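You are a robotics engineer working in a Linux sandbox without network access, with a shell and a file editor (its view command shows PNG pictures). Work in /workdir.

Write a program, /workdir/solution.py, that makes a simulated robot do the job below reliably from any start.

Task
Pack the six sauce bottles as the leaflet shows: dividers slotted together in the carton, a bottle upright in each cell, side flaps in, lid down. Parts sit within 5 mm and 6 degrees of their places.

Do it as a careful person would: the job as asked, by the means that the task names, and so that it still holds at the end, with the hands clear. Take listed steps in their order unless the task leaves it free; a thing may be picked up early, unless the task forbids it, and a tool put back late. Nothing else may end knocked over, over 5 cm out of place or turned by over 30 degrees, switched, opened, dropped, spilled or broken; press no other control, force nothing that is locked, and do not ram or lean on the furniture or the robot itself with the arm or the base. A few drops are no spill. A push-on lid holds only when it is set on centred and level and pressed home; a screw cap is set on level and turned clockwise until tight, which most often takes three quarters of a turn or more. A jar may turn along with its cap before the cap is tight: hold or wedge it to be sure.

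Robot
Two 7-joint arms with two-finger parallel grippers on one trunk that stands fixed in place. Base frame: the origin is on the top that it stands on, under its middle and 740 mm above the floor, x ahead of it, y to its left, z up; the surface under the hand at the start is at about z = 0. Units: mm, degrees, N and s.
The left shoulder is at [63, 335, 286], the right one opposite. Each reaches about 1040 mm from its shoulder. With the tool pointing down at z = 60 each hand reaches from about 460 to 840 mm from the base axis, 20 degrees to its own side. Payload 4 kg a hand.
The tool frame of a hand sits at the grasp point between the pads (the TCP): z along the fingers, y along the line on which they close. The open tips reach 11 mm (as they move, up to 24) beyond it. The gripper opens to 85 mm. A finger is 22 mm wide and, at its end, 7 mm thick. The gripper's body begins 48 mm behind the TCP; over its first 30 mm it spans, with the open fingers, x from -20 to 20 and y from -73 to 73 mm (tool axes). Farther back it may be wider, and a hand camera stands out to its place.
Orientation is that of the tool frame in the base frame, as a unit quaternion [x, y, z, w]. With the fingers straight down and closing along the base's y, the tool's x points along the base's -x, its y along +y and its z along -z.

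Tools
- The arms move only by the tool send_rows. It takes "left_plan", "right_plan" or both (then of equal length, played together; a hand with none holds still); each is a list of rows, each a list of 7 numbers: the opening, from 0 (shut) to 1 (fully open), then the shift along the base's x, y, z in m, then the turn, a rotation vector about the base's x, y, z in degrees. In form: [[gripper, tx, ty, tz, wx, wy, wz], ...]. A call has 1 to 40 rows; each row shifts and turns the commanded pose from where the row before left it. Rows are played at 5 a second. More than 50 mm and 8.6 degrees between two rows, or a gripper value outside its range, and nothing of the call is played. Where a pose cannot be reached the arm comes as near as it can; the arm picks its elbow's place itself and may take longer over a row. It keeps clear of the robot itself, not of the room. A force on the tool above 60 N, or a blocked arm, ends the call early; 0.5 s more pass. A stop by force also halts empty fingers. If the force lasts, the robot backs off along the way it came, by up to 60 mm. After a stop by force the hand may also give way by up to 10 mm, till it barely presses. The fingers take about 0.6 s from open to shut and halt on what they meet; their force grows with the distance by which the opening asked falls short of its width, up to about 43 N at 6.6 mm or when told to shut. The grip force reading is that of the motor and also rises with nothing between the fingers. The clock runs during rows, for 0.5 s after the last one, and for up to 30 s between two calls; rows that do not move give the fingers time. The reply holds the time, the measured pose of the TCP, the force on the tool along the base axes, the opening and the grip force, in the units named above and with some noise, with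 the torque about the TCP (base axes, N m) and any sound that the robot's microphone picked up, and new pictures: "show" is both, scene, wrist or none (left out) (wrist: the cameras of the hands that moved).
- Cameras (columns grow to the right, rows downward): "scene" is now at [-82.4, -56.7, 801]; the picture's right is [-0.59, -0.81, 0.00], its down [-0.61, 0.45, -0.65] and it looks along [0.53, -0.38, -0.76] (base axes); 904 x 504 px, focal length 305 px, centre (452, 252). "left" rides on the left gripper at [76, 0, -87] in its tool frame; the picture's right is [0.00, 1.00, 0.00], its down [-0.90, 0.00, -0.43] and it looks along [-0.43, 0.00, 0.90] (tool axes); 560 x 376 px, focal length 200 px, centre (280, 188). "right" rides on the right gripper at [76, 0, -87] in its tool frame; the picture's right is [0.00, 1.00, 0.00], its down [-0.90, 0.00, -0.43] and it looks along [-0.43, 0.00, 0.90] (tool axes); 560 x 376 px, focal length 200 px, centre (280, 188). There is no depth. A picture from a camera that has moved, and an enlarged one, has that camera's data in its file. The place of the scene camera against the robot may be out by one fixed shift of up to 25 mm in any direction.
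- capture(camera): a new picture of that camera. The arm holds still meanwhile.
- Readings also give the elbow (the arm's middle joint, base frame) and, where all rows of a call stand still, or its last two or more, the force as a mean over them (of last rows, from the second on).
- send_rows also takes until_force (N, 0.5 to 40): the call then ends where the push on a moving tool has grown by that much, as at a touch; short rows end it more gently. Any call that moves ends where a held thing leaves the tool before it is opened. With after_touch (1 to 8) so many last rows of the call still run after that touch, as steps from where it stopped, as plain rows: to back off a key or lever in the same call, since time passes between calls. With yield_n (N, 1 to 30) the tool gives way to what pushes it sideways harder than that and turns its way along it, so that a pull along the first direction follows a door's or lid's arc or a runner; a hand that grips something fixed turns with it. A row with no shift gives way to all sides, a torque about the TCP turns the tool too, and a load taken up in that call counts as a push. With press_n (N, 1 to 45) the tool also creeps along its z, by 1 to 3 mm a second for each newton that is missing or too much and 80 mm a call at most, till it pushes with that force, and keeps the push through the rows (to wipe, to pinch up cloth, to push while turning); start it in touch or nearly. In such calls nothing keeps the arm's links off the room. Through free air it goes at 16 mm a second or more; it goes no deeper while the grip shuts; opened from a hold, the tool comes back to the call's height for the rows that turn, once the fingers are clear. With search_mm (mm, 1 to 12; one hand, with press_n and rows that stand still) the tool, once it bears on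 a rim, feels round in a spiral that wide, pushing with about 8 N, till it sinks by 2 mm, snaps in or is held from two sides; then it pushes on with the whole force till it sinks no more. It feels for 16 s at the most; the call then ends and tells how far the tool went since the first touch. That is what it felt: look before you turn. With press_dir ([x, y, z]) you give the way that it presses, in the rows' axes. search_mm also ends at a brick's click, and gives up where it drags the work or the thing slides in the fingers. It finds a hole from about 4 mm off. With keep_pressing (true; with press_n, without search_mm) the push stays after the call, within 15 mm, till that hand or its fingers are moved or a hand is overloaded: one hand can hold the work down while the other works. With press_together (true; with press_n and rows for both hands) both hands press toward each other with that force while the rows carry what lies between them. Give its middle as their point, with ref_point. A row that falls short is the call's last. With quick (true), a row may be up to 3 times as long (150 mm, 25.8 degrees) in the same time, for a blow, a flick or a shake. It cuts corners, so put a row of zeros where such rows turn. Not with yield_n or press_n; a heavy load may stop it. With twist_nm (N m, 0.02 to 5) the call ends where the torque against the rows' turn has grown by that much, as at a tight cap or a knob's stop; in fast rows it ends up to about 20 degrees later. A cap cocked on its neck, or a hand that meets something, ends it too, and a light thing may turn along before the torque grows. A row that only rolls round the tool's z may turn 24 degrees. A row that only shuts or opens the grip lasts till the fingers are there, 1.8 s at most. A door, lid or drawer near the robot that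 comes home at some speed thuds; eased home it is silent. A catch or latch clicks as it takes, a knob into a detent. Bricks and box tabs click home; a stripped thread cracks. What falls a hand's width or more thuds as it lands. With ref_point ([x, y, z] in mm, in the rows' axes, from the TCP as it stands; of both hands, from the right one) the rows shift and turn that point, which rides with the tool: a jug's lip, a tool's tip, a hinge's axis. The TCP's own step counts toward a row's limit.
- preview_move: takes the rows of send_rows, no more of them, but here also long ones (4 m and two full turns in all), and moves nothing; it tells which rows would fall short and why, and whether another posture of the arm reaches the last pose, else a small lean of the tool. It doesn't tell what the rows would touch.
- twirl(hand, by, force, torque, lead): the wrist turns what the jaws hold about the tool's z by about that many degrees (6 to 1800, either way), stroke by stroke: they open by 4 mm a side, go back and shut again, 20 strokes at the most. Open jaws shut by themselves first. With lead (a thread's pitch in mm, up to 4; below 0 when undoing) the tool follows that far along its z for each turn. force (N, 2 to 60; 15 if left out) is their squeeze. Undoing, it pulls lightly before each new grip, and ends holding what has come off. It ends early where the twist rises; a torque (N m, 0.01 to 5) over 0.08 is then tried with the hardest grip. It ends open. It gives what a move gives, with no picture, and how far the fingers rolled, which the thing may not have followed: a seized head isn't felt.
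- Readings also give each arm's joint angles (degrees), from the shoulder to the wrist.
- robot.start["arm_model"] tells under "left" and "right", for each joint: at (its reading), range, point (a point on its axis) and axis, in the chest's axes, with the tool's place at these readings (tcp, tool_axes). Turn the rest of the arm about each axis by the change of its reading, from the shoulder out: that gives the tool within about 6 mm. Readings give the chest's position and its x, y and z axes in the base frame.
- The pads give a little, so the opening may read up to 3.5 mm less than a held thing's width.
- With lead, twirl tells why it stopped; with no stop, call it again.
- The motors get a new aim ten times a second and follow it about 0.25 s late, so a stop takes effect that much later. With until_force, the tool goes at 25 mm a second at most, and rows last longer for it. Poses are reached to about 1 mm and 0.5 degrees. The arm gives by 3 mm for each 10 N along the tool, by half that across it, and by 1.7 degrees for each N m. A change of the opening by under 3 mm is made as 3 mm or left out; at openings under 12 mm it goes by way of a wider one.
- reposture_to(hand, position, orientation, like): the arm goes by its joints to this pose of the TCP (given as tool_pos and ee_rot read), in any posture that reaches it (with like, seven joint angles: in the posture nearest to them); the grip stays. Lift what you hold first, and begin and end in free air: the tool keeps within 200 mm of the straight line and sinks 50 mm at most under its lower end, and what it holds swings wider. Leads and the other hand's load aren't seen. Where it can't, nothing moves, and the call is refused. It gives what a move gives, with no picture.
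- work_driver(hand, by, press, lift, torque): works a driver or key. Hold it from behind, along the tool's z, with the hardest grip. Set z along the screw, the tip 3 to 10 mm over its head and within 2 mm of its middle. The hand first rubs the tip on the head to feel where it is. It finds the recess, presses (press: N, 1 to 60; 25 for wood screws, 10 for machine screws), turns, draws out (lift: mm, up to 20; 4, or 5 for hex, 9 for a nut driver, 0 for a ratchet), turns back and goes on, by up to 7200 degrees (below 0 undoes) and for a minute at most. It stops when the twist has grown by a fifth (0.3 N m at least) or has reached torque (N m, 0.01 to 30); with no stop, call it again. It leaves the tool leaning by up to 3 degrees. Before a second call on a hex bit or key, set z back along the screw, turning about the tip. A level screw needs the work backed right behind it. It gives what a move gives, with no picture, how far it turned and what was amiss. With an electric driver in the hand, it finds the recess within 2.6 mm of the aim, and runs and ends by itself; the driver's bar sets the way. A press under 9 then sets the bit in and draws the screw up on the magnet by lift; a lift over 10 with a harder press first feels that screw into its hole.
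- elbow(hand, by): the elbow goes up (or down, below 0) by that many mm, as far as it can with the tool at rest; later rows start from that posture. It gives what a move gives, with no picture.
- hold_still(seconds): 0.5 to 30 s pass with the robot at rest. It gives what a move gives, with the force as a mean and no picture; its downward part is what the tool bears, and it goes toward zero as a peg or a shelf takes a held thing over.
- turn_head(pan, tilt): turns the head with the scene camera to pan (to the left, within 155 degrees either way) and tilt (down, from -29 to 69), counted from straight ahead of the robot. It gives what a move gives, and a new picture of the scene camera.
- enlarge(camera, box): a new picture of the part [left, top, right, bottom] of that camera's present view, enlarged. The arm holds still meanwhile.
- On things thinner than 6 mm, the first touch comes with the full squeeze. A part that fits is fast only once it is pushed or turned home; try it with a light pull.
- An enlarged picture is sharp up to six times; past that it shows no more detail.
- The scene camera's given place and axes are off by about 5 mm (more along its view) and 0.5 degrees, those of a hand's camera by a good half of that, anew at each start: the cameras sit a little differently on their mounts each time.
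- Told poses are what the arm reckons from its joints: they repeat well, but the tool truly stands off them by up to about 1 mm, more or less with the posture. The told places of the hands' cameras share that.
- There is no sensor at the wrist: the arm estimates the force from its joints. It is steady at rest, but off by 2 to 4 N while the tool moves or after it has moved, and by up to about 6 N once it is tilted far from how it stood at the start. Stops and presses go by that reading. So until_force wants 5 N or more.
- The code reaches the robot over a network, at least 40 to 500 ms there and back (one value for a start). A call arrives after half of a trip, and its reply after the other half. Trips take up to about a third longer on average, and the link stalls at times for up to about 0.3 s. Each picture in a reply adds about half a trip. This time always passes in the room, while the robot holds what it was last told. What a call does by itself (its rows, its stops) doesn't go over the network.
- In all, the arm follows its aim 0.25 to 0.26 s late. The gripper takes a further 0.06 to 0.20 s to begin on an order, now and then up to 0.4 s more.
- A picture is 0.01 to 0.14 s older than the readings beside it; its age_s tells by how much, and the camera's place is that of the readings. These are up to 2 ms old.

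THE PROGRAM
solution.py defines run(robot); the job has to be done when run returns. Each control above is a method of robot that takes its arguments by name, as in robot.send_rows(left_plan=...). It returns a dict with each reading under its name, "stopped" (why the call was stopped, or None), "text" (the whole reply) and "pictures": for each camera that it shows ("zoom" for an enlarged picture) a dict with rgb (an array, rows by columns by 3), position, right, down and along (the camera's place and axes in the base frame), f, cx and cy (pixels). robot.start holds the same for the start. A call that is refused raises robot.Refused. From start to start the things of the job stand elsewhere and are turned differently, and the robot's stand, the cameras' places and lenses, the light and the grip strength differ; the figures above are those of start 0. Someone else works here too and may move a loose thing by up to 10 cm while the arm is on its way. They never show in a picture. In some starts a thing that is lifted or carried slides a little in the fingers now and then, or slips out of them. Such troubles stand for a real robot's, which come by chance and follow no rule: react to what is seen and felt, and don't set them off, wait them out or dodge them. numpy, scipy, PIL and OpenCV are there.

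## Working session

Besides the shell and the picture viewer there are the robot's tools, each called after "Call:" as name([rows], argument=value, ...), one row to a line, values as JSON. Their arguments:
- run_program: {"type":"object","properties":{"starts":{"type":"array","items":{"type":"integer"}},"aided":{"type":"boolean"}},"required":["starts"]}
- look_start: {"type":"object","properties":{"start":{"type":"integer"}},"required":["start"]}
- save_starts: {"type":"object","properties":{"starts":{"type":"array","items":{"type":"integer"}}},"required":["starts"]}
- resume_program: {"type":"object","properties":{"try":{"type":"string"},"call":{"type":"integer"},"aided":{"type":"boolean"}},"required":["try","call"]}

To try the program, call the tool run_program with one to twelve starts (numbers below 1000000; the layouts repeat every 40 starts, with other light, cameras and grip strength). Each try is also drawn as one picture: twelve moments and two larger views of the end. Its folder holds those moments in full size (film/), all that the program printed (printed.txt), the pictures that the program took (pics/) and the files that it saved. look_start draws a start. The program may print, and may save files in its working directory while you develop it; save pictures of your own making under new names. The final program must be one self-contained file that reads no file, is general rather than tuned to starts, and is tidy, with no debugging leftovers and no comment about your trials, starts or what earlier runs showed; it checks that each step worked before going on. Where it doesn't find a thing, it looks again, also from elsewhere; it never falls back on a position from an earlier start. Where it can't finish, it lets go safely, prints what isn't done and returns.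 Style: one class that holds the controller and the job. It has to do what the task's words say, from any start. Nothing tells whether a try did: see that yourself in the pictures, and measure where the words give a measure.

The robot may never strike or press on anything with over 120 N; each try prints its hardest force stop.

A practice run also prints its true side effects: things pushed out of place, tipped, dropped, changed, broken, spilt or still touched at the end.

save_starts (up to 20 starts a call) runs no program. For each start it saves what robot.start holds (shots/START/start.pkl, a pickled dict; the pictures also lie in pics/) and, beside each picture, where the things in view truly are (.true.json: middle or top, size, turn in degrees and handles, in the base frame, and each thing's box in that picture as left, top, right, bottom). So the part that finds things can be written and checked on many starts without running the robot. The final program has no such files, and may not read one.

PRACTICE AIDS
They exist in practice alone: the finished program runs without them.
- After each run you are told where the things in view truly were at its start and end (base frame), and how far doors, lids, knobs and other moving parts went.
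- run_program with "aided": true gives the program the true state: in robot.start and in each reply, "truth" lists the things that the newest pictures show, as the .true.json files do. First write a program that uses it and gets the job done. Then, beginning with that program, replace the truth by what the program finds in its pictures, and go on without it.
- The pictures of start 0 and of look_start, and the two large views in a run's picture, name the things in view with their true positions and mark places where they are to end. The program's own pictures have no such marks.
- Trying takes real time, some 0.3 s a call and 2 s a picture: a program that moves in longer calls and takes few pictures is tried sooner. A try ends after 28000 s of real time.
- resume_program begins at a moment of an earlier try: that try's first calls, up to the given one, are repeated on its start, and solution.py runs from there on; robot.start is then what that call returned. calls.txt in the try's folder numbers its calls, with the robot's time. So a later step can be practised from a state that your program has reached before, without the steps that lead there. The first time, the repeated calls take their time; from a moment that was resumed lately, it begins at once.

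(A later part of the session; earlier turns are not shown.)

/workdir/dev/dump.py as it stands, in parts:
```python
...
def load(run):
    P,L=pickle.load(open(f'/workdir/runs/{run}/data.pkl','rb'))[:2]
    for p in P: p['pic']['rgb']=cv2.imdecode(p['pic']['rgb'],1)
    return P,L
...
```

```bash
cd /workdir && sed -n 470,655p dev/p2.py; wc -l dev/p2.py
```

```text
    def aside(self, spot):
        """The sideways step that takes the way down to a spot out from under the lid."""
        edge = self.lid_frame(self.carton, self.carton[3]) @ self.frame(z=116)
        along = np.clip((spot - edge[:2, 3]) @ edge[:2, 0], -88, 88)
        away = spot - self.apply(edge, [along, 0, 0])[:2]
        gaps = [np.linalg.norm(spot - other) - 54 for other in self.bottles if other is not spot]
        return away / np.linalg.norm(away) * np.clip(min([95 - np.linalg.norm(away), *gaps]), 0, 50)

    def plan_divider_seat(self, index, grasp, cloud):
        seats = [self.frame(*DIVIDERS[index].seat) @ self.frame(rz=flip) for flip in (0, 180)]
        merit, choice = self.best(self.standing(self.carton) @ seats, grasp, 13, cloud)
        return SimpleNamespace(merit=merit, seat=seats[choice])

    def plan_divider(self, index):
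        cloud = self.obstacles()
        stand = self.divider_stand(self.rest, index)
        aside = self.aside(stand[:2, 3])
        turns = [self.frame(), self.frame(rz=180)]
        plans = []
        for tilt, offset in itertools.product(range(-32, 33, 8), DIVIDERS[index].grips):
            grasp = self.pivoted(self.frame(offset, 0, 84.5) @ DOWN, tilt)
            pick, choice = self.best(stand @ turns, grasp, 20, cloud, aside)
            place = self.plan_divider_seat(index, grasp, cloud).merit
            plans.append(SimpleNamespace(rank=pick + place - abs(tilt) / 8 - abs(offset) / 12,
                                         merit=min(pick, place), turn=turns[choice], grasp=grasp, aside=aside))
        return max(plans, key=lambda plan: plan.rank)

    def plan_cell(self, grasp, cloud):
        plans = []
        for cell in self.free_cells():
            seats = [self.frame(*cell, 3, heading) for heading in range(0, 360, 15)]
            merit, choice = self.best(self.standing(self.carton) @ seats, grasp, 34, cloud)
            plans.append(SimpleNamespace(merit=merit, seat=seats[choice], cell=cell))
            if merit > 5:
                break
        return max(plans, key=lambda plan: plan.merit)

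    def plan_bottle(self, spot):
        cloud = self.obstacles(without=spot)
        aside = self.aside(spot)
        turns = [self.frame(rz=heading) for heading in range(0, 360, 15)]
        plans = []
        for tilt in (0, -10, -20, -28, 10, 20, 28, -36, 36):
            grasp = self.pivoted(self.frame(z=109) @ DOWN, tilt)
            merit, choice = self.best(self.frame(*spot) @ turns, grasp, 46, cloud, aside)
            if merit > -5:
                merit = min(merit, self.plan_cell(grasp, cloud).merit)
            plans.append(SimpleNamespace(merit=merit - abs(tilt) / 20, turn=turns[choice], grasp=grasp,
                                         aside=aside, spot=spot))
            if merit > 5:
                break
        return max(plans, key=lambda plan: plan.merit)

    def roomier_shift(self):
        """A small shift of the carton that frees the parts which stand too near its lid or flaps, if any do."""
        home = self.carton
        corners = [self.apply(self.standing(self.rest), [x, y, 0])[:2] for x in (-30, 0, 30) for y in (-45, 45)]
        spots = np.array([*self.bottles, *corners])
        rated = []
        for shift in [np.zeros(2)] + [36 * self.frame(rz=heading)[:2, 0] for heading in range(0, 360, 30)]:
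            self.carton = home + [*shift, 0, 0, 0, 0]
            outside = np.abs((spots - self.carton[:2]) @ self.standing(home)[:2, :2]) - (88.5, 59.5)
            if not rated or np.linalg.norm(outside.clip(0), axis=1).min() > 40:
                plans = [self.plan_divider(2), *map(self.plan_bottle, self.bottles)]
                rated.append((sum(np.clip(plan.merit, -30, 4) for plan in plans) - shift.any(), shift))
                if len(rated) == 1 and min(plan.merit for plan in plans) > 2:
                    break
        self.carton = home
        return max(rated, key=lambda item: item[0])[1]

    # ------------------------------------------------------------------ moving

    def tool(self):
        pose = self.frame(*self.reading["right_tool_pos"])
        pose[:3, :3] = Rotation.from_quat(self.reading["right_ee_rot"]).as_matrix()
        return pose

    def width(self):
        return self.reading["right_width"]

    def hanging(self):
        return self.load.grasp[2, 3] if self.load else TIP

    def play(self, *poses, start=None, opening=None, speed=220, rest=0, **options):
        """Takes the tool through the poses in straight lines and tells whether it got there."""
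        if opening is not None:
            self.opening = opening
        rows = []
        for here, there in itertools.pairwise([self.tool() if start is None else start, *poses]):
            shift = there[:3, 3] - here[:3, 3]
            turn = Rotation.from_matrix(there[:3, :3] @ here[:3, :3].T).as_rotvec(degrees=True)
            count = int(max(np.linalg.norm(shift) * 5 / speed, np.linalg.norm(turn) / 8.5)) + 1
            rows += [[self.opening / JAWS, *(shift / count / 1000).tolist(), *(turn / count).tolist()]] * count
        rows += [[self.opening / JAWS] + [0.0] * 6] * rest
        for first in range(0, len(rows), 40):
            self.reading = self.robot.send_rows(right_plan=rows[first:first + 40], **options)
            if self.load and self.width() < self.load.width / 2:
                self.load = None
                raise RuntimeError("a part slipped out of the fingers")
            if self.reading["stopped"] or "out of reach" in self.reading["text"]:
                return False
        return True

    def move(self, *poses, **options):
        if not self.play(*poses, **options):
            raise RuntimeError(self.reading["stopped"] or "a pose is out of the arm's reach")

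    def feel(self, *poses, beyond=0, force=8, speed=25):
        """Goes slowly through the poses until a touch. Gives the height that is left above the last."""
        self.play(*poses[:-1], self.above(poses[-1], -beyond), speed=speed, until_force=force)
        return self.tool()[2, 3] - poses[-1][2, 3]

    def reposture(self, pose):
        """Goes to the pose by the joints, which also brings a wandered elbow back."""
        try:
            self.reading = self.robot.reposture_to(
                hand="right", position=pose[:3, 3].tolist(),
                orientation=Rotation.from_matrix(pose[:3, :3]).as_quat().tolist(),
                like=np.insert(self.posture(pose), 2, 0).clip(-170, 170).tolist())
        except self.robot.Refused:
            return False
        return not self.reading["stopped"]

    def sweep(self, goal):
        """Goes to the goal along an arc round the shoulder, turning the tool the way that its last joint allows."""
        ends = np.array([self.tool(), goal])
        joints = self.posture(ends)
        joints[0, -1] += 360 * round((self.reading["right_joint angles"][-1] - joints[0, -1]) / 360)
        wrists = ends[:, :3, 3] - WRIST * ends[:, :3, 2] - self.shoulder
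        polar = np.c_[np.radians(joints[:, 0]), np.hypot(*wrists.T[:2]), wrists[:, 2]]
        yaw = np.diff(joints[:, 0] + joints[:, -1])[0]
        tilt = Rotation.from_matrix((ends[0].T @ self.frame(rz=-yaw) @ ends[1])[:3, :3]).as_rotvec()
        length = np.linalg.norm(np.diff(polar, axis=0) * [polar[:, 1].max(), 1, 1])
        path = []
        for share in np.linspace(0, 1, int(max(length / 40, abs(yaw) / 8)) + 2)[1:]:
            azimuth, out, height = polar[0] + share * (polar[1] - polar[0])
            pose = self.frame(rz=share * yaw) @ ends[0]
            pose[:3, :3] = pose[:3, :3] @ Rotation.from_rotvec(share * tilt).as_matrix()
            pose[:3, 3] = self.shoulder + [out * np.cos(azimuth), out * np.sin(azimuth), height] + WRIST * pose[:3, 2]
            path.append(pose)
        return self.play(*path)

    def raised(self, pose):
        """The pose lifted till the hand and its load clear the lid, or as far as the arm can lift it."""
        for rise in np.arange(CRUISE + max(self.hanging(), 55) - pose[2, 3], 0, -5):
            if self.slack([self.above(pose, rise)]) > 0:
                return self.above(pose, rise)
        return pose

    def rise(self):
        self.play(self.raised(self.tool()), rest=2)

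    def travel(self, goal, opening=None):
        """Rises and crosses over to the pose raised above the goal."""
        goal = self.raised(goal)
        if self.raised(self.tool())[2, 3] > self.tool()[2, 3] + 5:
            self.rise()
        ways = (self.sweep, self.reposture) if self.load else (self.reposture, self.sweep)
        if not any(way(goal) for way in ways):
            raise RuntimeError("the arm finds no way to its next place")
        self.move(goal, opening=opening, rest=2)

    def station(self, azimuth, turn=0, out=380):
        return self.frame(*self.shoulder[:2], 500, azimuth) @ self.frame(out, rz=turn) @ DOWN

    def park_left(self):
        lift = np.clip(350 - self.reading["left_tool_pos"][2], 0, 400)
        self.robot.send_rows(left_plan=[[1.0, 0.0, 0.0, float(lift) / 10000, 0.0, 0.0, 0.0]] * 10)
        pose = self.frame(*self.left_shoulder[:2], 500, 55) @ self.frame(380) @ DOWN
        self.reading = self.robot.reposture_to(
            hand="left", position=pose[:3, 3].tolist(),
            orientation=Rotation.from_matrix(pose[:3, :3]).as_quat().tolist(),
            like=np.insert(self.posture(self.station(-55)), 2, 0).tolist())

    # ------------------------------------------------------------------ handling parts

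    def take(self, foot, plan, boxes, width):
        """Grips a part that is right below the hand, checks the grip and lifts the part clear of its place."""
        pick = foot @ plan.grasp
        way = [self.frame(*plan.aside, 35) @ pick, self.above(pick, 28)]
        self.move(*way, speed=60)
        try:
            if self.feel(pick) > 4:
                raise RuntimeError("the fingers met something above a part")
            self.move(opening=0, rest=4)
919 dev/p2.py
```

```bash
cd /workdir && for s in 123 145 151; do echo == $s; cut -c1-220 runs/025_start$s/log.txt | grep -v search; done
```

```text
== 123
30 p8 79.9 hinges [ 232.4 -500.7   93.3  112.1  118.1  118.1] err [ 0.4 -0.7  0.3  0.1  0.1  0.1]
30 p8 79.9 SURVEY cerr [ 0.4 -0.7  0.3  0.1  0.1  0.1] mount [-0.2  2.8  1.2 -0.1  0.   0.2] rest [ 312.8 -696.   168.1   -0.6] [([312.0, -695.0], 168.0)] bottles [[245.0, -301.0], [251.0, -176.0], [369.0, -392.0], [-48.
41 p12 122.7 TAKE [ 303.1 -739.6] merit 6.3 tilt 0 aside [ 0. -0.]
52 p15 138.3 hover 6.3 inhand [-0.   0.1 -7.1] tilt 1
57 p16 149.4 feel 7.2 [-0.1 -0.6] inhand [-0.5 -0.5 -7.2] tilt 0
70 p20 171.2 TAKE [ 312.9 -695.7] merit 8.1 tilt 0 aside [ 0. -0.]
81 p23 185.8 hover 8.0 inhand [-0.8  0.2  0.7] tilt 0
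99 p28 214.6 TAKE [ 321.7 -651.5] merit 8.1 tilt -8 aside [ 0. -0.]
110 p31 229.5 hover 8.1 inhand [-0.2 -0.   0.8] tilt 0
115 p32 239.7 feel 37.9 [-0.3  0.5] inhand [-0.8 -0.4 -1. ] tilt 1
117 p32 242.1 feel 38.0 [ 0.9 -0.7] inhand [-0.9 -0.2 -1.1] tilt 1
119 p32 244.4 feel 38.9 [-0.5 -0.5] inhand [-0.8 -0.1 -1.9] tilt 2
121 p32 246.8 feel 38.5 [-0.2  0.5] inhand [-1.2 -0.2 -1.4] tilt 1
130 p34 262.7 TAKE [  87.1 -433. ] merit 4.7 tilt -36 aside [-49.9  -2.4]
141 p37 280.5 hover 8.3 inhand [-0.8 -1.  -0.5] tilt 0
151 p40 301.8 TAKE [ -49.1 -330. ] merit 3.9 tilt -28 aside [-0.  0.]
162 p43 317.6 hover 5.3 inhand [ 0.4 -0.3  0.2] tilt 1
172 p46 339.4 TAKE [ 244.5 -300.4] merit 7.6 tilt -10 aside [0. 0.]
178 p47 346.4 !! send_rows stopped in row 5 (right hand): the held thing left the tool; the comma thud  [246.1, -300.0, 347.3] [9.8, -9.6, -0.3, 108.4, 0.9, 90.9, 5.1]
178 p47 348.3 TROUBLE a part slipped out of the fingers
205 p56 410.3 hinges [ 235.2 -510.6   91.3  112.1  118.   118.5] err [ 1.2 -0.6  0.3  0.   0.   0.5]
232 p65 489.0 hinges [ 235.3 -510.6   91.2  112.2  118.2  118.7] err [ 1.3 -0.6  0.2  0.1  0.2  0.7]
232 p65 489.0 SURVEY cerr [ 1.3 -0.6  0.2  0.1  0.2  0.7] mount [-0.4  2.6  0.9 -0.1  0.   0.1] rest [ 312.9 -695.6  168.3    0. ] [([312.0, -695.0], 168.0)] bottles [[251.0, -177.0], [369.0, -394.0], [346.0, -246.0], [2
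235 p66 500.8 TROUBLE a bottle is not where it should be
262 p75 563.0 hinges [ 235.2 -510.5   91.3  112.2  118.2  118.4] err [ 1.2 -0.5  0.3  0.1  0.2  0.4]
289 p84 641.7 hinges [ 235.2 -510.4   91.3  112.2  118.3  118.5] err [ 1.2 -0.4  0.3  0.1  0.3  0.5]
289 p84 641.7 SURVEY cerr [ 1.2 -0.4  0.3  0.1  0.3  0.5] mount [-0.5  2.7  1.  -0.1  0.   0.1] rest [ 312.9 -695.6  168.3    0. ] [([312.0, -695.0], 168.0)] bottles [[251.0, -178.0], [369.0, -394.0], [346.0, -246.0], [2
292 p85 652.9 TROUBLE a bottle is not where it should be
319 p94 714.2 hinges [ 235.  -510.3   91.3  112.1  118.2  118.4] err [ 1.  -0.3  0.3  0.   0.2  0.4]
346 p103 791.9 hinges [ 235.2 -510.4   91.2  112.3  118.   118.5] err [ 1.2 -0.4  0.2  0.2  0.   0.5]
346 p103 791.9 SURVEY cerr [ 1.2 -0.4  0.2  0.2  0.   0.5] mount [-0.3  2.8  1.  -0.  -0.   0.1] rest [ 312.9 -695.6  168.3    0. ] [([312.0, -695.0], 168.0)] bottles [[251.0, -178.0], [369.0, -394.0], [346.0, -246.0], [
349 p104 803.0 TROUBLE a bottle is not where it should be
376 p113 865.5 hinges [ 235.1 -510.4   91.3  112.1  118.1  118.3] err [ 1.1 -0.4  0.3  0.   0.1  0.3]
403 p122 944.1 hinges [ 235.1 -510.6   91.3  112.2  118.2  118.4] err [ 1.1 -0.6  0.3  0.1  0.2  0.4]
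403 p122 944.1 SURVEY cerr [ 1.1 -0.6  0.3  0.1  0.2  0.4] mount [-0.3  2.5  1.1 -0.1  0.   0.1] rest [ 312.9 -695.6  168.3    0. ] [([312.0, -695.0], 168.0)] bottles [[251.0, -177.0], [369.0, -394.0], [345.0, -246.0], [
406 p123 955.7 TROUBLE a bottle is not where it should be
408 p123 960.9 END rt 1218 cpu 209
== 145
29 p8 82.8 hinges [ 266.6 -538.2  196.6  112.1  119.3  117.1] err [-0.4  0.8 -0.4  0.1  1.3 -0.9]
29 p8 82.8 SURVEY cerr [-0.4  0.8 -0.4  0.1  1.3 -0.9] mount [-2.1  0.2  1.7 -0.2 -0.2  0.2] rest [ 266.3 -734.1  179.4    0.3] [([267.0, -735.0], 179.0)] bottles [[167.0, -230.0], [170.0, -306.0], [328.0, -207.0], [379.
40 p12 126.5 TAKE [ 265.6 -779.3] merit 6.3 tilt 0 aside [ 0. -0.]
51 p15 142.9 hover 6.3 inhand [-0.1 -0.2  0.1] tilt 0
56 p16 154.9 shift [18.  31.2] cpu 32
70 p20 206.0 TAKE [ 266.6 -733.9] merit 7.6 tilt 0 aside [ 0. -0.]
81 p23 223.4 hover 7.6 inhand [ 0.6 -0.5 -1.5] tilt 2
99 p28 257.7 TAKE [ 267.3 -688.1] merit 7.4 tilt 0 aside [  8.9 -30.1]
110 p31 275.9 hover 7.4 inhand [ 0.9  0.6 -3.1] tilt 3
115 p32 290.4 feel 39.9 [-0.4 -0.2] inhand [-0.4  0.  -1.9] tilt 1
117 p32 292.9 feel 39.5 [0.  0.7] inhand [-0.6  0.3 -1.6] tilt 0
119 p32 295.6 feel 38.3 [ 0.1 -0.6] inhand [-1.  -0.3 -1.2] tilt 1
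121 p32 298.1 feel 38.7 [-0.3  0.6] inhand [-0.7 -0.4 -1.7] tilt 0
130 p34 316.7 TAKE [ 168.2 -308.1] merit 5.9 tilt -28 aside [-0.  0.]
141 p37 332.4 hover 7.3 inhand [ 0.3 -1.1 -0.4] tilt 1
151 p40 353.8 TAKE [ 165.5 -231.8] merit 4.2 tilt -20 aside [-0.  0.]
162 p43 372.9 hover 5.2 inhand [ 0.1 -0.3 -4.6] tilt 0
162 p43 372.9 SLIP seen 4 11 inhand [ 0.1 -0.3 -4.6] tilt 0
168 p45 384.4 hover 5.6 inhand [ 2.7 -0.3  6.3] tilt 4
168 p45 384.4 SLIP seen -4 -6 inhand [ 2.7 -0.3  6.3] tilt 4
170 p45 386.7 !! send_rows stopped in row 22 (right hand): the held thing left the tool; the comm thud  [317.7, -455.8, 363.7] [-1.0, -0.8, 44.7, 100.1, -17.4, 89.1, -65.0]
170 p45 391.8 TROUBLE a part slipped out of the fingers
197 p54 461.1 hinges [ 287.8 -510.   193.6  112.6  119.1  117.1] err [-0.2  1.  -0.4  0.1  1.1 -0.9]
224 p63 542.2 hinges [ 287.6 -510.2  193.6  112.5  119.1  116.8] err [-0.4  0.8 -0.4  0.   1.1 -1.2]
224 p63 542.2 SURVEY cerr [-0.4  0.8 -0.4  0.   1.1 -1.2] mount [-1.9  0.4  2.1 -0.3 -0.2  0.2] rest [ 265.3 -733.1  178.6    0. ] [([266.0, -734.0], 179.0)] bottles [[379.0, -301.0], [327.0, -208.0], [314.0, -105.0], [1
229 p65 558.9 TAKE [194.  -73.4] merit 5.3 tilt 0 aside [-0.  0.]
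240 p68 577.3 hover 5.3 inhand [-0.2 -0.1 -4. ] tilt 0
240 p68 577.3 SLIP seen 0 3 inhand [-0.2 -0.1 -4. ] tilt 0
242 p68 582.3 feel 84.4 [1.  0.1] inhand [-1.1  0.3 -0.4] tilt 2
248 p70 588.8 hover 5.3 inhand [-1.8 -0.4 -0.2] tilt 1
250 p70 594.0 feel 83.9 [1.  0.1] inhand [-3.2 -0.9 -0.9] tilt 4
256 p72 600.6 hover 5.3 inhand [-2.5  0.5 -0.4] tilt 4
256 p72 600.6 SLIP seen 4 3 inhand [-2.5  0.5 -0.4] tilt 4
262 p74 607.5 hover 5.3 inhand [0.8 0.4 2.5] tilt 1
272 p77 627.5 TAKE [ 327.4 -208.3] merit 8.3 tilt 0 aside [-0.  0.]
283 p80 645.0 hover 8.3 inhand [-0.7 -0.3 -0.9] tilt 0
285 p80 648.3 feel 130.6 [0.2 0.1] inhand [-0.4 -0.5 -0.6] tilt 0
291 p82 654.9 hover 8.3 inhand [-0.1 -0.5 -3. ] tilt 0
293 p82 658.1 feel 133.3 [ 0.6 -0.1] inhand [ 0.1  0.  -3.3] tilt 0
299 p84 664.6 hover 8.3 inhand [-0.4  0.2 -3. ] tilt 0
301 p84 667.8 feel 133.0 [0.5 0. ] inhand [-0.7 -0.2 -3. ] tilt 0
303 p84 670.4 feel 134.9 [ 0.3 -0.4] inhand [-0.3  0.  -2.9] tilt 0
305 p84 673.5 feel 131.1 [-0.3 -0. ] inhand [ 0.1  0.2 -3.1] tilt 1
311 p86 680.1 hover 8.3 inhand [ 0.2 -0.5 -3.5] tilt 1
311 p86 680.1 SLIP seen 0 3 inhand [ 0.2 -0.5 -3.5] tilt 1
313 p86 683.3 feel 129.8 [ 0.4 -0.7] inhand [0.2 0.3 0.2] tilt 0
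315 p86 685.8 feel 131.6 [-0.1 -0.1] inhand [7.4 0.7 0.4] tilt 10
317 p86 689.0 feel 124.2 [-0.5  0.4] inhand [10.2  0.2  1.8] tilt 15
317 p86 689.0 PUT BACK
323 p86 700.2 feel 4.8 [0.1 0.2] inhand [9.9 0.3 1.2] tilt 14
325 p86 703.5 TROUBLE a bottle does not go down into its cell
353 p95 770.4 hinges [ 288.6 -507.7  194.8  112.7  119.2  117.2] err [-0.4  0.3 -0.2  0.1  1.1 -0.9]
380 p104 851.7 hinges [ 288.6 -507.9  194.8  112.6  119.1  117.2] err [-0.4  0.1 -0.2  0.   1.  -0.9]
380 p104 851.7 SURVEY cerr [-0.4  0.1 -0.2  0.   1.  -0.9] mount [-1.8  0.3  1.8 -0.2 -0.2  0.2] rest [ 265.3 -733.1  178.6    0. ] [([266.0, -734.0], 179.0)] bottles [[357.0, -194.0], [379.0, -301.0], [314.0, -105.0], [
383 p105 865.9 TROUBLE a bottle is not where it should be
410 p114 940.0 hinges [ 288.6 -507.6  194.8  112.7  119.2  117.2] err [-0.4  0.4 -0.2  0.1  1.1 -0.9]
437 p123 1020.8 hinges [ 288.6 -507.8  194.8  112.7  119.2  117.3] err [-0.4  0.2 -0.2  0.1  1.1 -0.8]
437 p123 1020.8 SURVEY cerr [-0.4  0.2 -0.2  0.1  1.1 -0.8] mount [-1.8  0.3  1.8 -0.2 -0.2  0.2] rest [ 265.3 -733.1  178.6    0. ] [([266.0, -734.0], 179.0)] bottles [[357.0, -194.0], [379.0, -301.0], [314.0, -104.0], 
440 p124 1035.0 TROUBLE a bottle is not where it should be
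467 p133 1107.6 hinges [ 288.5 -507.8  194.8  112.7  119.1  117.2] err [-0.5  0.2 -0.2  0.1  1.  -0.9]
494 p142 1187.6 hinges [ 288.6 -507.7  194.8  112.7  119.3  117.4] err [-0.4  0.3 -0.2  0.1  1.2 -0.7]
494 p142 1187.6 SURVEY cerr [-0.4  0.3 -0.2  0.1  1.2 -0.7] mount [-2.   0.2  1.8 -0.2 -0.2  0.2] rest [ 265.3 -733.1  178.6    0. ] [([266.0, -734.0], 179.0)] bottles [[357.0, -194.0], [379.0, -300.0], [314.0, -104.0], 
497 p143 1201.7 TROUBLE a bottle is not where it should be
524 p152 1272.2 hinges [ 288.6 -507.7  194.8  112.8  119.2  117.2] err [-0.4  0.3 -0.2  0.2  1.1 -0.9]
551 p161 1353.2 hinges [ 288.5 -507.7  194.8  112.8  119.1  117.2] err [-0.5  0.3 -0.2  0.2  1.  -0.9]
551 p161 1353.2 SURVEY cerr [-0.5  0.3 -0.2  0.2  1.  -0.9] mount [-1.8  0.2  1.9 -0.2 -0.2  0.2] rest [ 265.3 -733.1  178.6    0. ] [([266.0, -734.0], 179.0)] bottles [[357.0, -194.0], [379.0, -300.0], [314.0, -104.0], 
554 p162 1367.1 TROUBLE a bottle is not where it should be
556 p162 1375.1 END rt 1693 cpu 281
== 151
29 p8 76.5 hinges [ 300.2 -514.4  180.3  111.8  119.1  116.9] err [-0.8 -0.4  0.3 -0.2  1.1 -1.1]
29 p8 76.5 SURVEY cerr [-0.8 -0.4  0.3 -0.2  1.1 -1.1] mount [-0.9  1.5  3.2 -0.2  0.2  0.1] rest [ 329.3 -672.4  164.4    0.5] [([330.0, -672.0], 164.0)] bottles [[185.0, -318.0], [281.0, -233.0], [383.0, -308.0], [193.
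40 p12 118.1 TAKE [ 317. -715.] merit 6.3 tilt 0 aside [ 0. -0.]
51 p15 132.1 hover 6.3 inhand [ 0.8  0.  -0. ] tilt 0
56 p16 143.1 shift [ 0. 36.] cpu 19
70 p20 180.0 TAKE [ 329.6 -671.6] merit 7.7 tilt 0 aside [ 0.  -3.5]
81 p23 195.3 hover 7.7 inhand [-0.  -0.2 -0.5] tilt 0
84 p24 200.6 see_carton change [-0.2 -1.3 -0.3  1.6  0.5  0.9] err [-1.8 -1.4  0.4  4.5  1.9  0.4] 0.82
99 p28 226.3 TAKE [ 341.4 -628.2] merit -4.1 tilt 0 aside [ -0.5 -50. ]
110 p31 243.2 hover 7.5 inhand [-0.3 -0.4  0. ] tilt 0
122 p34 268.5 TAKE [ 182.9 -318.4] merit 5.8 tilt -20 aside [-0.  0.]
133 p37 282.2 hover 8.1 inhand [ 1.5 -0.3  0.2] tilt 0
143 p40 301.4 TAKE [ 192.5 -136.9] merit 5.3 tilt 0 aside [-0.  0.]
154 p43 317.4 hover 5.3 inhand [ 1.5  0.5 -1.3] tilt 0
164 p46 335.8 TAKE [ 280.1 -232.5] merit 8.1 tilt 0 aside [0. 0.]
175 p49 350.2 hover 8.2 inhand [1.1 0.1 0.5] tilt 0
185 p52 367.7 TAKE [ 383.  -307.1] merit 5.0 tilt -10 aside [-0.  0.]
190 p53 372.6 !! send_rows stopped in row 4 (right hand): the held thing left the tool; the comma None  [384.7, -307.7, 143.5] [3.3, 22.3, 0.5, 113.9, -1.2, 53.6, -1.8]
190 p53 374.1 TROUBLE a part slipped out of the fingers
218 p62 436.5 hinges [ 302.9 -480.5  180.2  110.1  119.5  116.8] err [-1.1 -0.5  0.2 -0.1  1.5 -1.2]
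218 p62 436.5 SURVEY cerr [-1.1 -0.5  0.2 -0.1  1.5 -1.2] mount [-1.   1.2  3.  -0.2  0.2 -0. ] rest [ 329.  -671.4  164.3    0. ] [([330.0, -672.0], 164.0)] bottles [[385.0, -306.0], [461.0, -302.0], [369.0, -98.0]] [(0
223 p64 451.8 TAKE [ 386.1 -305.5] merit 5.0 tilt -10 aside [-0.  0.]
229 p65 458.5 !! send_rows stopped in row 4 (right hand): the held thing left the tool; the comma None  [388.9, -305.4, 272.4] [2.0, 12.6, -1.9, 99.7, -0.3, 77.5, -3.8]
229 p65 460.0 TROUBLE a part slipped out of the fingers
257 p74 521.6 hinges [ 302.8 -480.2  180.2  110.2  119.4  116.8] err [-1.2 -0.2  0.2 -0.   1.4 -1.2]
284 p83 597.4 hinges [ 302.8 -480.5  180.2  110.   118.9  116.4] err [-1.2 -0.5  0.2 -0.2  0.9 -1.6]
284 p83 597.4 SURVEY cerr [-1.2 -0.5  0.2 -0.2  0.9 -1.6] mount [-0.4  1.2  3.4 -0.2  0.1  0. ] rest [ 329.  -671.4  164.3    0. ] [([330.0, -672.0], 164.0)] bottles [[462.0, -303.0], [370.0, -101.0], [456.0, -354.0]] [(
289 p85 610.2 TAKE [370.6 -99.8] merit 5.0 tilt -10 aside [-0.  0.]
300 p88 626.0 hover 5.5 inhand [1.  0.6 0. ] tilt 1
308 p90 647.4 TROUBLE a bottle is not where it should be
335 p99 713.6 hinges [ 302.8 -479.1  179.5  110.1  119.   116.7] err [-1.2 -0.1 -0.5 -0.1  1.  -1.3]
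362 p108 788.5 hinges [ 302.7 -479.   179.5  110.   119.   116.2] err [-1.3 -0.  -0.5 -0.2  1.  -1.8]
362 p108 788.5 SURVEY cerr [-1.3 -0.  -0.5 -0.2  1.  -1.8] mount [-0.4  1.2  3.5 -0.2  0.1  0. ] rest [ 329.  -671.4  164.3    0. ] [([330.0, -672.0], 164.0)] bottles [[462.0, -304.0], [455.0, -355.0]] [(0, 29), (-58, -2
365 p109 809.1 TROUBLE a bottle is not where it should be
392 p118 875.6 hinges [ 302.8 -479.1  179.5  110.1  118.8  116.6] err [-1.2 -0.1 -0.5 -0.1  0.8 -1.4]
419 p127 951.1 hinges [ 302.7 -479.   179.5  109.9  118.6  116.3] err [-1.3 -0.  -0.5 -0.3  0.6 -1.7]
419 p127 951.1 SURVEY cerr [-1.3 -0.  -0.5 -0.3  0.6 -1.7] mount [-0.4  1.2  3.5 -0.1  0.1  0. ] rest [ 329.  -671.4  164.3    0. ] [([330.0, -672.0], 164.0)] bottles [[462.0, -304.0], [436.0, -341.0]] [(0, 29), (-58, -2
422 p128 961.1 TROUBLE a bottle is not where it should be
449 p137 1021.1 hinges [ 302.8 -479.1  179.5  110.2  118.9  116.7] err [-1.2 -0.1 -0.5 -0.   0.9 -1.3]
476 p146 1096.6 hinges [ 302.8 -479.1  179.4  110.   118.6  116.4] err [-1.2 -0.1 -0.6 -0.2  0.6 -1.6]
476 p146 1096.6 SURVEY cerr [-1.2 -0.1 -0.6 -0.2  0.6 -1.6] mount [-0.3  1.   3.5 -0.1  0.1 -0. ] rest [ 329.  -671.4  164.3    0. ] [([330.0, -672.0], 164.0)] bottles [[462.0, -303.0], [455.0, -354.0]] [(0, 29), (-58, -
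479 p147 1117.5 TROUBLE a bottle is not where it should be
506 p156 1183.8 hinges [ 302.8 -479.   179.5  110.2  119.   116.6] err [-1.2  0.  -0.5 -0.   1.  -1.4]
533 p165 1259.2 hinges [ 302.8 -479.   179.5  110.   118.8  116.4] err [-1.2  0.  -0.5 -0.2  0.8 -1.6]
533 p165 1259.2 SURVEY cerr [-1.2  0.  -0.5 -0.2  0.8 -1.6] mount [-0.4  1.   3.5 -0.1  0.1 -0. ] rest [ 329.  -671.4  164.3    0. ] [([330.0, -672.0], 164.0)] bottles [[462.0, -304.0], [456.0, -354.0]] [(0, 29), (-58, -
536 p166 1279.7 TROUBLE a bottle is not where it should be
538 p166 1288.0 END rt 1579 cpu 285
```

```bash
cd /workdir && for s in 137 154 158; do echo == $s; cut -c1-170 runs/025_start$s/log.txt | grep -v "search\|SURVEY"; done
```

```text
== 137
30 p8 84.7 hinges [ 245.3 -375.8  275.1  112.3  118.4  119.2] err [-0.7  0.2  0.1  0.3  0.4  1.2]
41 p12 136.4 TAKE [ 282.3 -639.6] merit 2.7 tilt 16 aside [-0. -0.]
52 p15 158.3 hover 2.4 inhand [-1.2 -0.2  0.2] tilt 0
70 p20 207.8 TAKE [ 260.3 -600.2] merit 5.4 tilt 16 aside [-0. -0.]
81 p23 224.9 hover 5.4 inhand [-0.2 -0.1 -0.1] tilt 1
99 p28 259.2 TAKE [ 237.7 -561. ] merit 6.1 tilt 16 aside [-0. -0.]
110 p31 275.4 hover 6.2 inhand [-0.3 -0.3  0.6] tilt 0
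122 p34 308.2 TAKE [ 313.5 -194.6] merit 4.9 tilt -20 aside [-0.2  0.5]
133 p37 326.6 hover 5.6 inhand [ 0.2 -0.1  0.1] tilt 0
143 p40 347.0 TAKE [ 419.1 -296.1] merit 4.7 tilt 0 aside [18.5  1.6]
154 p43 366.8 hover 4.5 inhand [-0.3  0.5  0.3] tilt 1
164 p46 391.6 TAKE [ 398.3 -464. ] merit 4.6 tilt -20 aside [42.2 -5.1]
175 p49 410.5 hover 5.1 inhand [-0.4 -0.4  0.1] tilt 1
185 p52 439.3 TAKE [ 424.7 -371.1] merit 6.4 tilt 20 aside [18.8  1.5]
190 p53 445.4 !! send_rows stopped in row 5 (right hand): the held thing left the tool; the comma None  [445.1, -365.9, 143.3] [9.3, 30.3, 3.1, 102.9, 16.8, 60.1, -136.6]
190 p53 448.0 TROUBLE a part slipped out of the fingers
218 p62 524.6 hinges [ 246.3 -378.9  274.7  112.4  118.7  119. ] err [-0.7  0.1 -0.3  0.3  0.7  1. ]
223 p64 538.2 TAKE [ 436.9 -371.4] merit 4.2 tilt -20 aside [5.8 0.5]
234 p67 556.5 hover 5.2 inhand [-0.6  0.3 -5.5] tilt 0
234 p67 556.5 SLIP seen 0 5 inhand [-0.6  0.3 -5.5] tilt 0
244 p70 579.5 TAKE [409.1 -41.6] merit -2.1 tilt 0 aside [0. 0.]
255 p73 598.9 hover -2.2 inhand [-0.4  0.   0.4] tilt 1
265 p76 623.5 TAKE [ 498.9 -173.4] merit -2.2 tilt 0 aside [0. 0.]
276 p79 641.5 hover -2.0 inhand [ 0.1 -0.4  0.1] tilt 1
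293 p82 685.6 hinges [ 246.7 -379.1  274.6  126.8   35.8  124.2] err [-0.3 -0.1 -0.4  0.4 -0.8  0.9]
305 p84 717.0 hinges [ 246.7 -379.1  274.6  126.8   36.    37.8] err [-0.3 -0.1 -0.4  0.3 -0.6  0.9]
349 p85 799.8 !! send_rows stopped in row 7 (right hand): the force on the tool changed by as muc thud  [184.9, -384.5, 141.8] [-50.2, 15.2, 8.5, 138.8, -18.8, 55.2, -11.
349 p85 802.1 feel 8.1 [-0.4  0.2]
358 p87 844.2 hinges [ 239.8 -379.7  274.8   26.9    3.     3. ] err [-0.2 -0.7 -0.2 -0.9  0.4  0.4]
360 p87 852.3 END rt 1146 cpu 78
== 154
30 p8 77.9 hinges [ 478.2 -284.3  219.2  112.   118.7  116.5] err [-0.8  0.7  0.2 -0.   0.7 -1.5]
38 p11 113.1 TAKE [ 724.9 -398. ] merit 1.9 tilt 24 aside [ 0. -0.]
49 p14 127.0 hover 2.0 inhand [ 0.1 -0.5 -2.2] tilt 1
64 p18 159.8 TAKE [ 685.6 -375.3] merit 7.7 tilt 0 aside [ 0. -0.]
75 p21 178.1 hover 7.7 inhand [-0.3 -0.2 -0.2] tilt 0
90 p25 203.0 TAKE [ 645.3 -354.2] merit 6.8 tilt 8 aside [ 26.7 -33. ]
99 p27 217.8 see_carton change [-0.2  1.5  0.4 -2.5  1.  -1.4] err [-0.6  1.7  0.1  0.1  1.9 -1.3] 0.95
101 p28 219.3 hover 7.2 inhand [0.6 0.6 0.2] tilt 0
113 p31 240.2 TAKE [ 330.1 -267.1] merit 6.0 tilt 0 aside [-0.  0.]
122 p33 254.1 see_carton change [-1.   0.8  0.1 -0.1 -0.6 -1.2] err [-1.2  1.8  0.1 -0.   1.1 -1.4] 0.95
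124 p34 255.6 see_carton change [ 0.4 -0.1 -0.   0.3 -0.5  0.5] err [-0.8  1.7  0.   0.3  0.6 -0.9] 0.94
124 p34 255.6 hover 5.7 inhand [-1.4  0.1 -0.5] tilt 1
134 p37 277.8 TAKE [186.2 -72.7] merit 5.3 tilt 0 aside [-0.  0.]
143 p39 290.3 see_carton change [-0.1  0.5  0.  -0.6 -0.3  0.4] err [-0.9  2.1  0.  -0.3  0.3 -0.5] 0.86
145 p40 291.8 see_carton change [-0.  -0.1 -0.   0.3 -0.3  1.7] err [-0.9  2.   0.   0.  -0.   1.2] 0.86
145 p40 291.8 hover 5.3 inhand [ 0.2 -1.3 -0.5] tilt 0
155 p43 309.2 TAKE [273.9 -11.5] merit 5.0 tilt 0 aside [-0.  0.]
166 p46 324.2 hover 5.0 inhand [-0.9 -0.7  0.1] tilt 0
176 p49 342.8 TAKE [210.5  66.3] merit 8.2 tilt 0 aside [-0.  0.]
187 p52 356.8 hover 8.2 inhand [  0.1  -0.7 -10.3] tilt 1
187 p52 356.8 SLIP seen -1 10 inhand [  0.1  -0.7 -10.3] tilt 1
197 p55 376.9 TAKE [392.5  -6.2] merit 2.4 tilt -28 aside [-0.  0.]
208 p58 392.1 hover 3.8 inhand [-1.  -0.5  0.7] tilt 0
208 p58 392.1 SLIP seen 4 5 inhand [-1.  -0.5  0.7] tilt 0
214 p60 397.6 hover 4.8 inhand [ 2.5 -0.3  5.3] tilt 4
224 p63 421.9 TAKE [ 536.8 -126.3] merit 2.3 tilt 36 aside [-0.  0.]
229 p64 426.6 !! send_rows stopped in row 4 (right hand): the held thing left the tool; the comma None  [533.0, -120.3, 142.0] [45.3, 43.0, 2.8, 86.5, 36.9, 65.0, -123.5]
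229 p64 428.1 TROUBLE a part slipped out of the fingers
257 p73 494.6 hinges [ 476.  -279.1  219.2  112.1  118.4  116.5] err [-1.   0.9  0.2  0.   0.4 -1.5]
262 p75 515.0 TAKE [ 536.4 -125.2] merit 2.3 tilt 36 aside [-0.  0.]
273 p78 528.6 see_carton change [-0.3  0.8  0.3  0.9 -0.2 -0. ] err [-1.4  1.8  0.   0.9  0.2 -1.5] 0.72
273 p78 528.6 hover 4.6 inhand [ 0.8 -0.5  0.3] tilt 1
284 p80 551.3 !! send_rows  thud  [517.1, -232.7, 137.6] [10.7, 31.9, -1.3, 96.7, 0.4, 51.5, 27.8]
290 p81 568.1 hinges [ 476.  -279.1  219.2  112.    34.8  117.4] err [-1.   0.9  0.2 -0.2 -1.8 -0.6]
302 p83 595.5 hinges [ 475.9 -279.1  219.2  112.1   35.2   34.1] err [-1.1  0.9  0.2 -0.1 -1.5 -2.9]
345 p84 662.1 !! send_rows stopped in row 7 (right hand): the force on the tool changed by as muc thud  [438.0, -230.7, 138.8] [12.5, 23.7, -3.0, 111.5, 2.2, 44.7, 22.4]
345 p84 664.1 feel 7.8 [ 0.8 -0.1]
354 p86 705.5 hinges [ 473.9 -273.7  218.9   26.     3.     3. ] err [-1.1  1.3 -0.1 -1.1  0.5  0.5]
356 p86 712.1 END rt 1004 cpu 70
== 158
29 p8 77.7 hinges [ 277.5 -315.   266.   112.2  118.4  117.7] err [ 0.5  0.  -0.   0.2  0.4 -0.3]
40 p12 127.8 TAKE [ 274.3 -574.3] merit 4.5 tilt 16 aside [-0. -0.]
51 p15 142.9 hover 4.5 inhand [-0.2 -0.4  0. ] tilt 0
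56 p16 153.7 shift [-31.2  18. ] cpu 41
70 p20 203.3 TAKE [ 284.5 -530.5] merit 5.5 tilt 16 aside [-0. -0.]
82 p23 225.9 hover 5.5 inhand [-0.5  0.2  0.6] tilt 0
100 p28 298.0 TAKE [ 294.6 -486.4] merit 5.3 tilt 16 aside [-0. -0.]
112 p31 320.7 hover 5.3 inhand [-0.2  0.4  0.2] tilt 0
124 p34 347.9 TAKE [ 133.2 -254.7] merit 4.0 tilt -28 aside [-0.  0.]
135 p37 361.1 hover 5.4 inhand [-0.2 -0.6  0.3] tilt 1
135 p37 361.1 SLIP seen -18 4 inhand [-0.2 -0.6  0.3] tilt 1
141 p39 368.2 hover 2.3 inhand [-14.1   0.2   7.3] tilt 18
143 p39 373.1 feel 76.5 [-0.7  0.4] inhand [-13.4  -0.2   7.5] tilt 18
149 p41 378.8 hover 0.9 inhand [-13.2  -0.3   7.7] tilt 18
151 p41 383.7 feel 76.0 [-0.4 -0.3] inhand [-13.7  -0.4   8.1] tilt 18
153 p41 386.2 feel 74.8 [0.5 0. ] inhand [-13.4  -0.4   8.2] tilt 19
155 p41 388.7 feel 76.6 [-0.1  0.7] inhand [-14.    0.4   8.3] tilt 19
161 p43 394.5 hover 1.0 inhand [-13.7   0.2   8.2] tilt 19
163 p43 399.4 feel 75.6 [-0.  -0.1] inhand [-14.3  -0.3   8.5] tilt 19
165 p43 401.9 feel 74.7 [0.2 0.3] inhand [-14.3  -0.6   8.2] tilt 20
167 p43 404.5 feel 76.7 [-0.1  0.4] inhand [-14.9  -0.7   8.4] tilt 19
167 p43 404.5 PUT BACK
175 p43 419.0 TROUBLE a bottle does not go down into its cell
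203 p52 482.6 hinges [ 247.1 -297.9  265.2  112.5  118.5  118. ] err [0.1 0.1 0.2 0.2 0.5 0. ]
208 p54 498.9 TAKE [ 146.1 -253.2] merit 4.0 tilt -28 aside [-0.  0.]
219 p57 512.5 hover 5.4 inhand [ 0.  -0.3 -0.5] tilt 1
219 p57 512.5 SLIP seen -18 10 inhand [ 0.  -0.3 -0.5] tilt 1
225 p59 519.9 hover 3.5 inhand [-13.4   0.2  14.3] tilt 18
227 p59 525.0 feel 70.1 [0.2 0.6] inhand [-13.7  -0.4  13.9] tilt 18
233 p61 530.9 hover 3.5 inhand [-13.8   0.   13.9] tilt 18
235 p61 536.0 feel 69.9 [0.6 0.2] inhand [-14.2   0.2  14.2] tilt 18
237 p61 538.3 feel 68.4 [-0.2 -0.1] inhand [-13.9  -0.   14.4] tilt 18
239 p61 540.6 feel 70.1 [0.5 0. ] inhand [-14.4   0.1  14.9] tilt 18
245 p63 546.6 hover 3.5 inhand [-13.4   0.1  14.8] tilt 18
247 p63 551.8 feel 69.7 [-0.4  0.5] inhand [-13.8  -0.2  14.3] tilt 18
249 p63 554.3 feel 68.1 [-0.  -0.2] inhand [-13.9  -0.2  14.7] tilt 19
251 p63 556.7 feel 70.0 [ 0.7 -0.4] inhand [-14.3  -0.8  15. ] tilt 18
251 p63 556.7 PUT BACK
257 p63 568.7 feel 3.6 [ 0.4 -0.1] inhand [-6.2 -0.6 11.3] tilt 11
259 p63 571.5 TROUBLE a bottle does not go down into its cell
287 p72 634.5 hinges [ 249.7 -297.7  264.3  112.6  118.6  118.2] err [-0.3  0.3  0.3  0.3  0.6  0.2]
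292 p74 651.2 TAKE [ 169.3 -252.9] merit 2.1 tilt -20 aside [-0.  0.]
301 p76 662.5 see_carton change [ 3.1 -0.7 -0.  -0.8  0.  -0.2] err [ 0.8 -0.4  0.3 -0.5  0.6  0. ] 0.90
303 p77 664.2 hover 5.3 inhand [ 1.1 -0.5 -0.4] tilt 1
303 p77 664.2 SLIP seen 18 8 inhand [ 1.1 -0.5 -0.4] tilt 1
309 p79 672.5 hover 3.9 inhand [14.7 -0.7 10. ] tilt 18
309 p79 672.5 SLIP seen -1 -7 inhand [14.7 -0.7 10. ] tilt 18
311 p79 677.3 feel 82.1 [-0.6  1.3] inhand [15.2  0.   1.9] tilt 18
317 p81 682.9 hover -0.3 inhand [15.2  0.1  2.4] tilt 18
319 p81 687.6 feel 81.3 [-0.5  1.1] inhand [15.4 -0.5  2.8] tilt 19
321 p81 690.2 feel 82.6 [ 0.1 -0. ] inhand [16.2  0.7  3.4] tilt 20
323 p81 693.0 feel 80.0 [ 0.  -0.1] inhand [16.2  0.6  3. ] tilt 21
329 p83 698.6 hover -0.3 inhand [16.1  0.6  3.5] tilt 21
331 p83 703.2 feel 81.6 [-0.2  0.1] inhand [16.6  0.1  3.4] tilt 21
333 p83 705.7 feel 82.5 [-0.7  0.1] inhand [17.1  0.2  3.5] tilt 22
335 p83 708.2 feel 79.8 [0.5 0.6] inhand [18.2  1.2  4.2] tilt 23
335 p83 708.2 PUT BACK
343 p83 723.3 TROUBLE a bottle does not go down into its cell
371 p92 785.7 hinges [ 297.8 -299.7  252.8  112.5  118.9  117.7] err [-0.2  0.3 -0.2  0.2  0.9 -0.3]
376 p94 800.9 TAKE [ 205.2 -246.2] merit 4.4 tilt -10 aside [-0.  0.]
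387 p97 815.7 hover 5.7 inhand [-0.4 -0.4 -0.1] tilt 0
397 p100 836.9 TAKE [ 299.7 -117.6] merit 5.2 tilt 0 aside [-0.  0.]
408 p103 850.0 hover 5.2 inhand [-0.1  0.3  0.2] tilt 0
418 p106 868.7 TAKE [ 396.  -453.6] merit 4.8 tilt -10 aside [ 25.7 -39.6]
429 p109 883.6 hover 5.3 inhand [-0.7  0.2  0. ] tilt 0
439 p112 902.3 TAKE [ 440.8 -358.2] merit 7.6 tilt -10 aside [ 40.1 -11.8]
450 p115 917.0 hover 8.2 inhand [ 0.2 -0.5 -0.8] tilt 0
460 p118 938.8 TAKE [404.7 -81.5] merit -1.3 tilt -36 aside [-0.  0.]
471 p121 953.4 hover 0.6 inhand [0.  0.2 0. ] tilt 0
481 p124 973.0 TAKE [348.5  16.5] merit -1.2 tilt 10 aside [-0.  0.]
492 p127 986.7 hover -0.4 inhand [-1.3 -0.1 -0.4] tilt 0
509 p130 1025.3 hinges [ 297.7 -298.1  253.7  114.5   36.8  118.5] err [ 0.7 -0.1 -0.3  0.2 -0.3  0.4]
515 p131 1037.4 !! send_rows  thud  [271.5, -354.4, 137.9] [-13.7, 4.9, -7.2, 140.3, 1.0, 35.1, -100.6]
521 p132 1057.7 hinges [ 297.9 -297.9  253.7  114.3   37.2   36.7] err [-0.1  0.1 -0.3  0.  -0.   0.4]
566 p133 1133.0 !! send_rows stopped in row 8 (right hand): the force on the tool changed by as muc thud  [251.9, -237.5, 139.1] [25.5, 4.1, -0.5, 140.6, 0.9, 35.0, 47.3]
566 p133 1135.1 feel 8.1 [0. 1.]
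575 p135 1178.5 hinges [ 286.4 -290.8  258.    26.4    3.     3. ] err [ 0.4  0.2  0.  -0.7  0.5  0.5]
577 p135 1185.4 END rt 1616 cpu 147
```

```bash
cd /workdir && cat > dev/t.py <<'E'
import pickle,sys,numpy as np
for run,c in (('123',178),('145',170),('151',190),('151',229),('137',190),('154',229)):
    P,L=pickle.load(open(f'runs/025_start{run}/data.pkl','rb'))
    print('==',run)
    for i in range(c-3,c+1):
        n,k,r=L[i]
        print(i,n,len(k.get('right_plan',[])),r.get('t'),r.get('right_tool_pos'),r.get('right_width'),r.get('right_gripper_force'),r.get('right_wrist_force'),r.get('heard'))
    print(L[c][2]['stopped'])
print(L[c][2]['text'])
E
python3 dev/t.py; K=0.8 python3 dev/dump.py 025_start158 3 35 37 39 55 57 75 77 95 97
```

```text
== 123
175 send_rows 4 344.7 [246.8, -299.9, 108.3] 26.4 43.0 [0.6, -0.7, 0.9] None
176 capture 0 None None None None None None
177 send_rows 4 346.4 [246.5, -299.8, 144.0] 26.4 42.7 [0.2, -0.2, -1.9] None
178 send_rows 7 348.3 [246.1, -300.0, 347.3] 0.0 34.4 [0.4, -0.5, 0.6] thud
stopped in row 5 (right hand): the held thing left the tool; the commanded pose is now the measured one
== 145
167 send_rows 4 384.4 [237.2, -543.2, 282.4] 26.0 26.0 [1.3, -1.1, -4.3] None
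168 capture 0 None None None None None None
169 send_rows 4 386.7 [237.1, -542.9, 363.8] 26.0 25.8 [3.0, -1.5, -4.8] None
170 send_rows 22 391.8 [317.7, -455.8, 363.7] 0.0 20.9 [-1.8, -1.6, 0.4] thud
stopped in row 22 (right hand): the held thing left the tool; the commanded pose is now the measured one
== 151
187 send_rows 6 370.8 [385.7, -307.8, 109.4] 46.4 0.0 [-2.2, -0.3, 1.4] None
188 send_rows 4 372.6 [385.7, -307.8, 109.4] 26.4 30.3 [-1.3, -1.1, 1.1] None
189 capture 0 None None None None None None
190 send_rows 4 374.1 [384.7, -307.7, 143.5] 0.0 25.2 [-2.6, -1.2, 0.2] None
stopped in row 4 (right hand): the held thing left the tool; the commanded pose is now the measured one
== 151
226 send_rows 4 457.0 [389.1, -305.4, 109.2] 26.0 31.3 [0.9, 0.8, 0.9] None
227 capture 0 None None None None None None
228 send_rows 4 458.5 [388.1, -305.0, 144.1] 26.0 30.5 [-1.6, -1.4, -3.0] None
229 send_rows 7 460.0 [388.9, -305.4, 272.4] 0.0 24.8 [-2.5, -0.1, -0.6] None
stopped in row 4 (right hand): the held thing left the tool; the commanded pose is now the measured one
== 137
187 send_rows 6 443.4 [426.9, -368.0, 109.0] 45.6 0.0 [0.6, 1.4, 1.6] None
188 send_rows 4 445.4 [427.0, -368.0, 108.8] 26.0 20.2 [0.5, 1.2, 1.1] None
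189 capture 0 None None None None None None
190 send_rows 5 448.0 [445.1, -365.9, 143.3] 0.0 15.2 [1.0, 0.7, 0.8] None
stopped in row 5 (right hand): the held thing left the tool; the commanded pose is now the measured one
== 154
226 send_rows 6 424.9 [533.4, -120.2, 106.9] 46.4 0.0 [0.7, 0.1, 0.0] None
227 send_rows 4 426.6 [533.3, -120.6, 106.8] 26.1 34.1 [-0.4, 0.0, 0.9] None
228 capture 0 None None None None None None
229 send_rows 4 428.1 [533.0, -120.3, 142.0] 0.0 24.8 [0.0, 1.0, -2.0] None
stopped in row 4 (right hand): the held thing left the tool; the commanded pose is now the measured one
t: 428.1
left_tool_pos: [277.9, 641.3, 500.1]
left_ee_rot: [0.886, 0.463, 0.0, 0.0]
left_wrist_force: [0.7, -1.2, 1.8]
left_moment: [0.43, -0.05, -0.02]
left_width: 85.3
left_gripper_force: 0.0
left_joint angles: [-53.1, 11.7, 3.0, 57.5, -0.6, 110.8, 0.6]
left_elbow: [106.9, 401.9, 697.8]
right_tool_pos: [533.0, -120.3, 142.0]
right_ee_rot: [0.824, -0.476, 0.267, 0.154]
right_wrist_force: [0.0, 1.0, -2.0]
right_moment: [-0.42, 0.03, -0.34]
right_width: 0.0
right_gripper_force: 24.8
right_joint angles: [45.3, 43.0, 2.8, 86.5, 36.9, 65.0, -123.5]
right_elbow: [266.0, -128.9, 593.0]
right joints allow a turn about the tool's z of: [130.0, -320.0]
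chest position: [0.0, -0.1, 285.7]
chest axes: [[1.0, 0.0, 0.0], [0.0, 1.0, 0.0], [0.0, 0.0, 1.0]]
head pan, tilt: [-9.0, 56.7]
stopped in row 4 (right hand): the held thing left the tool; the commanded pose is now the measured one
```

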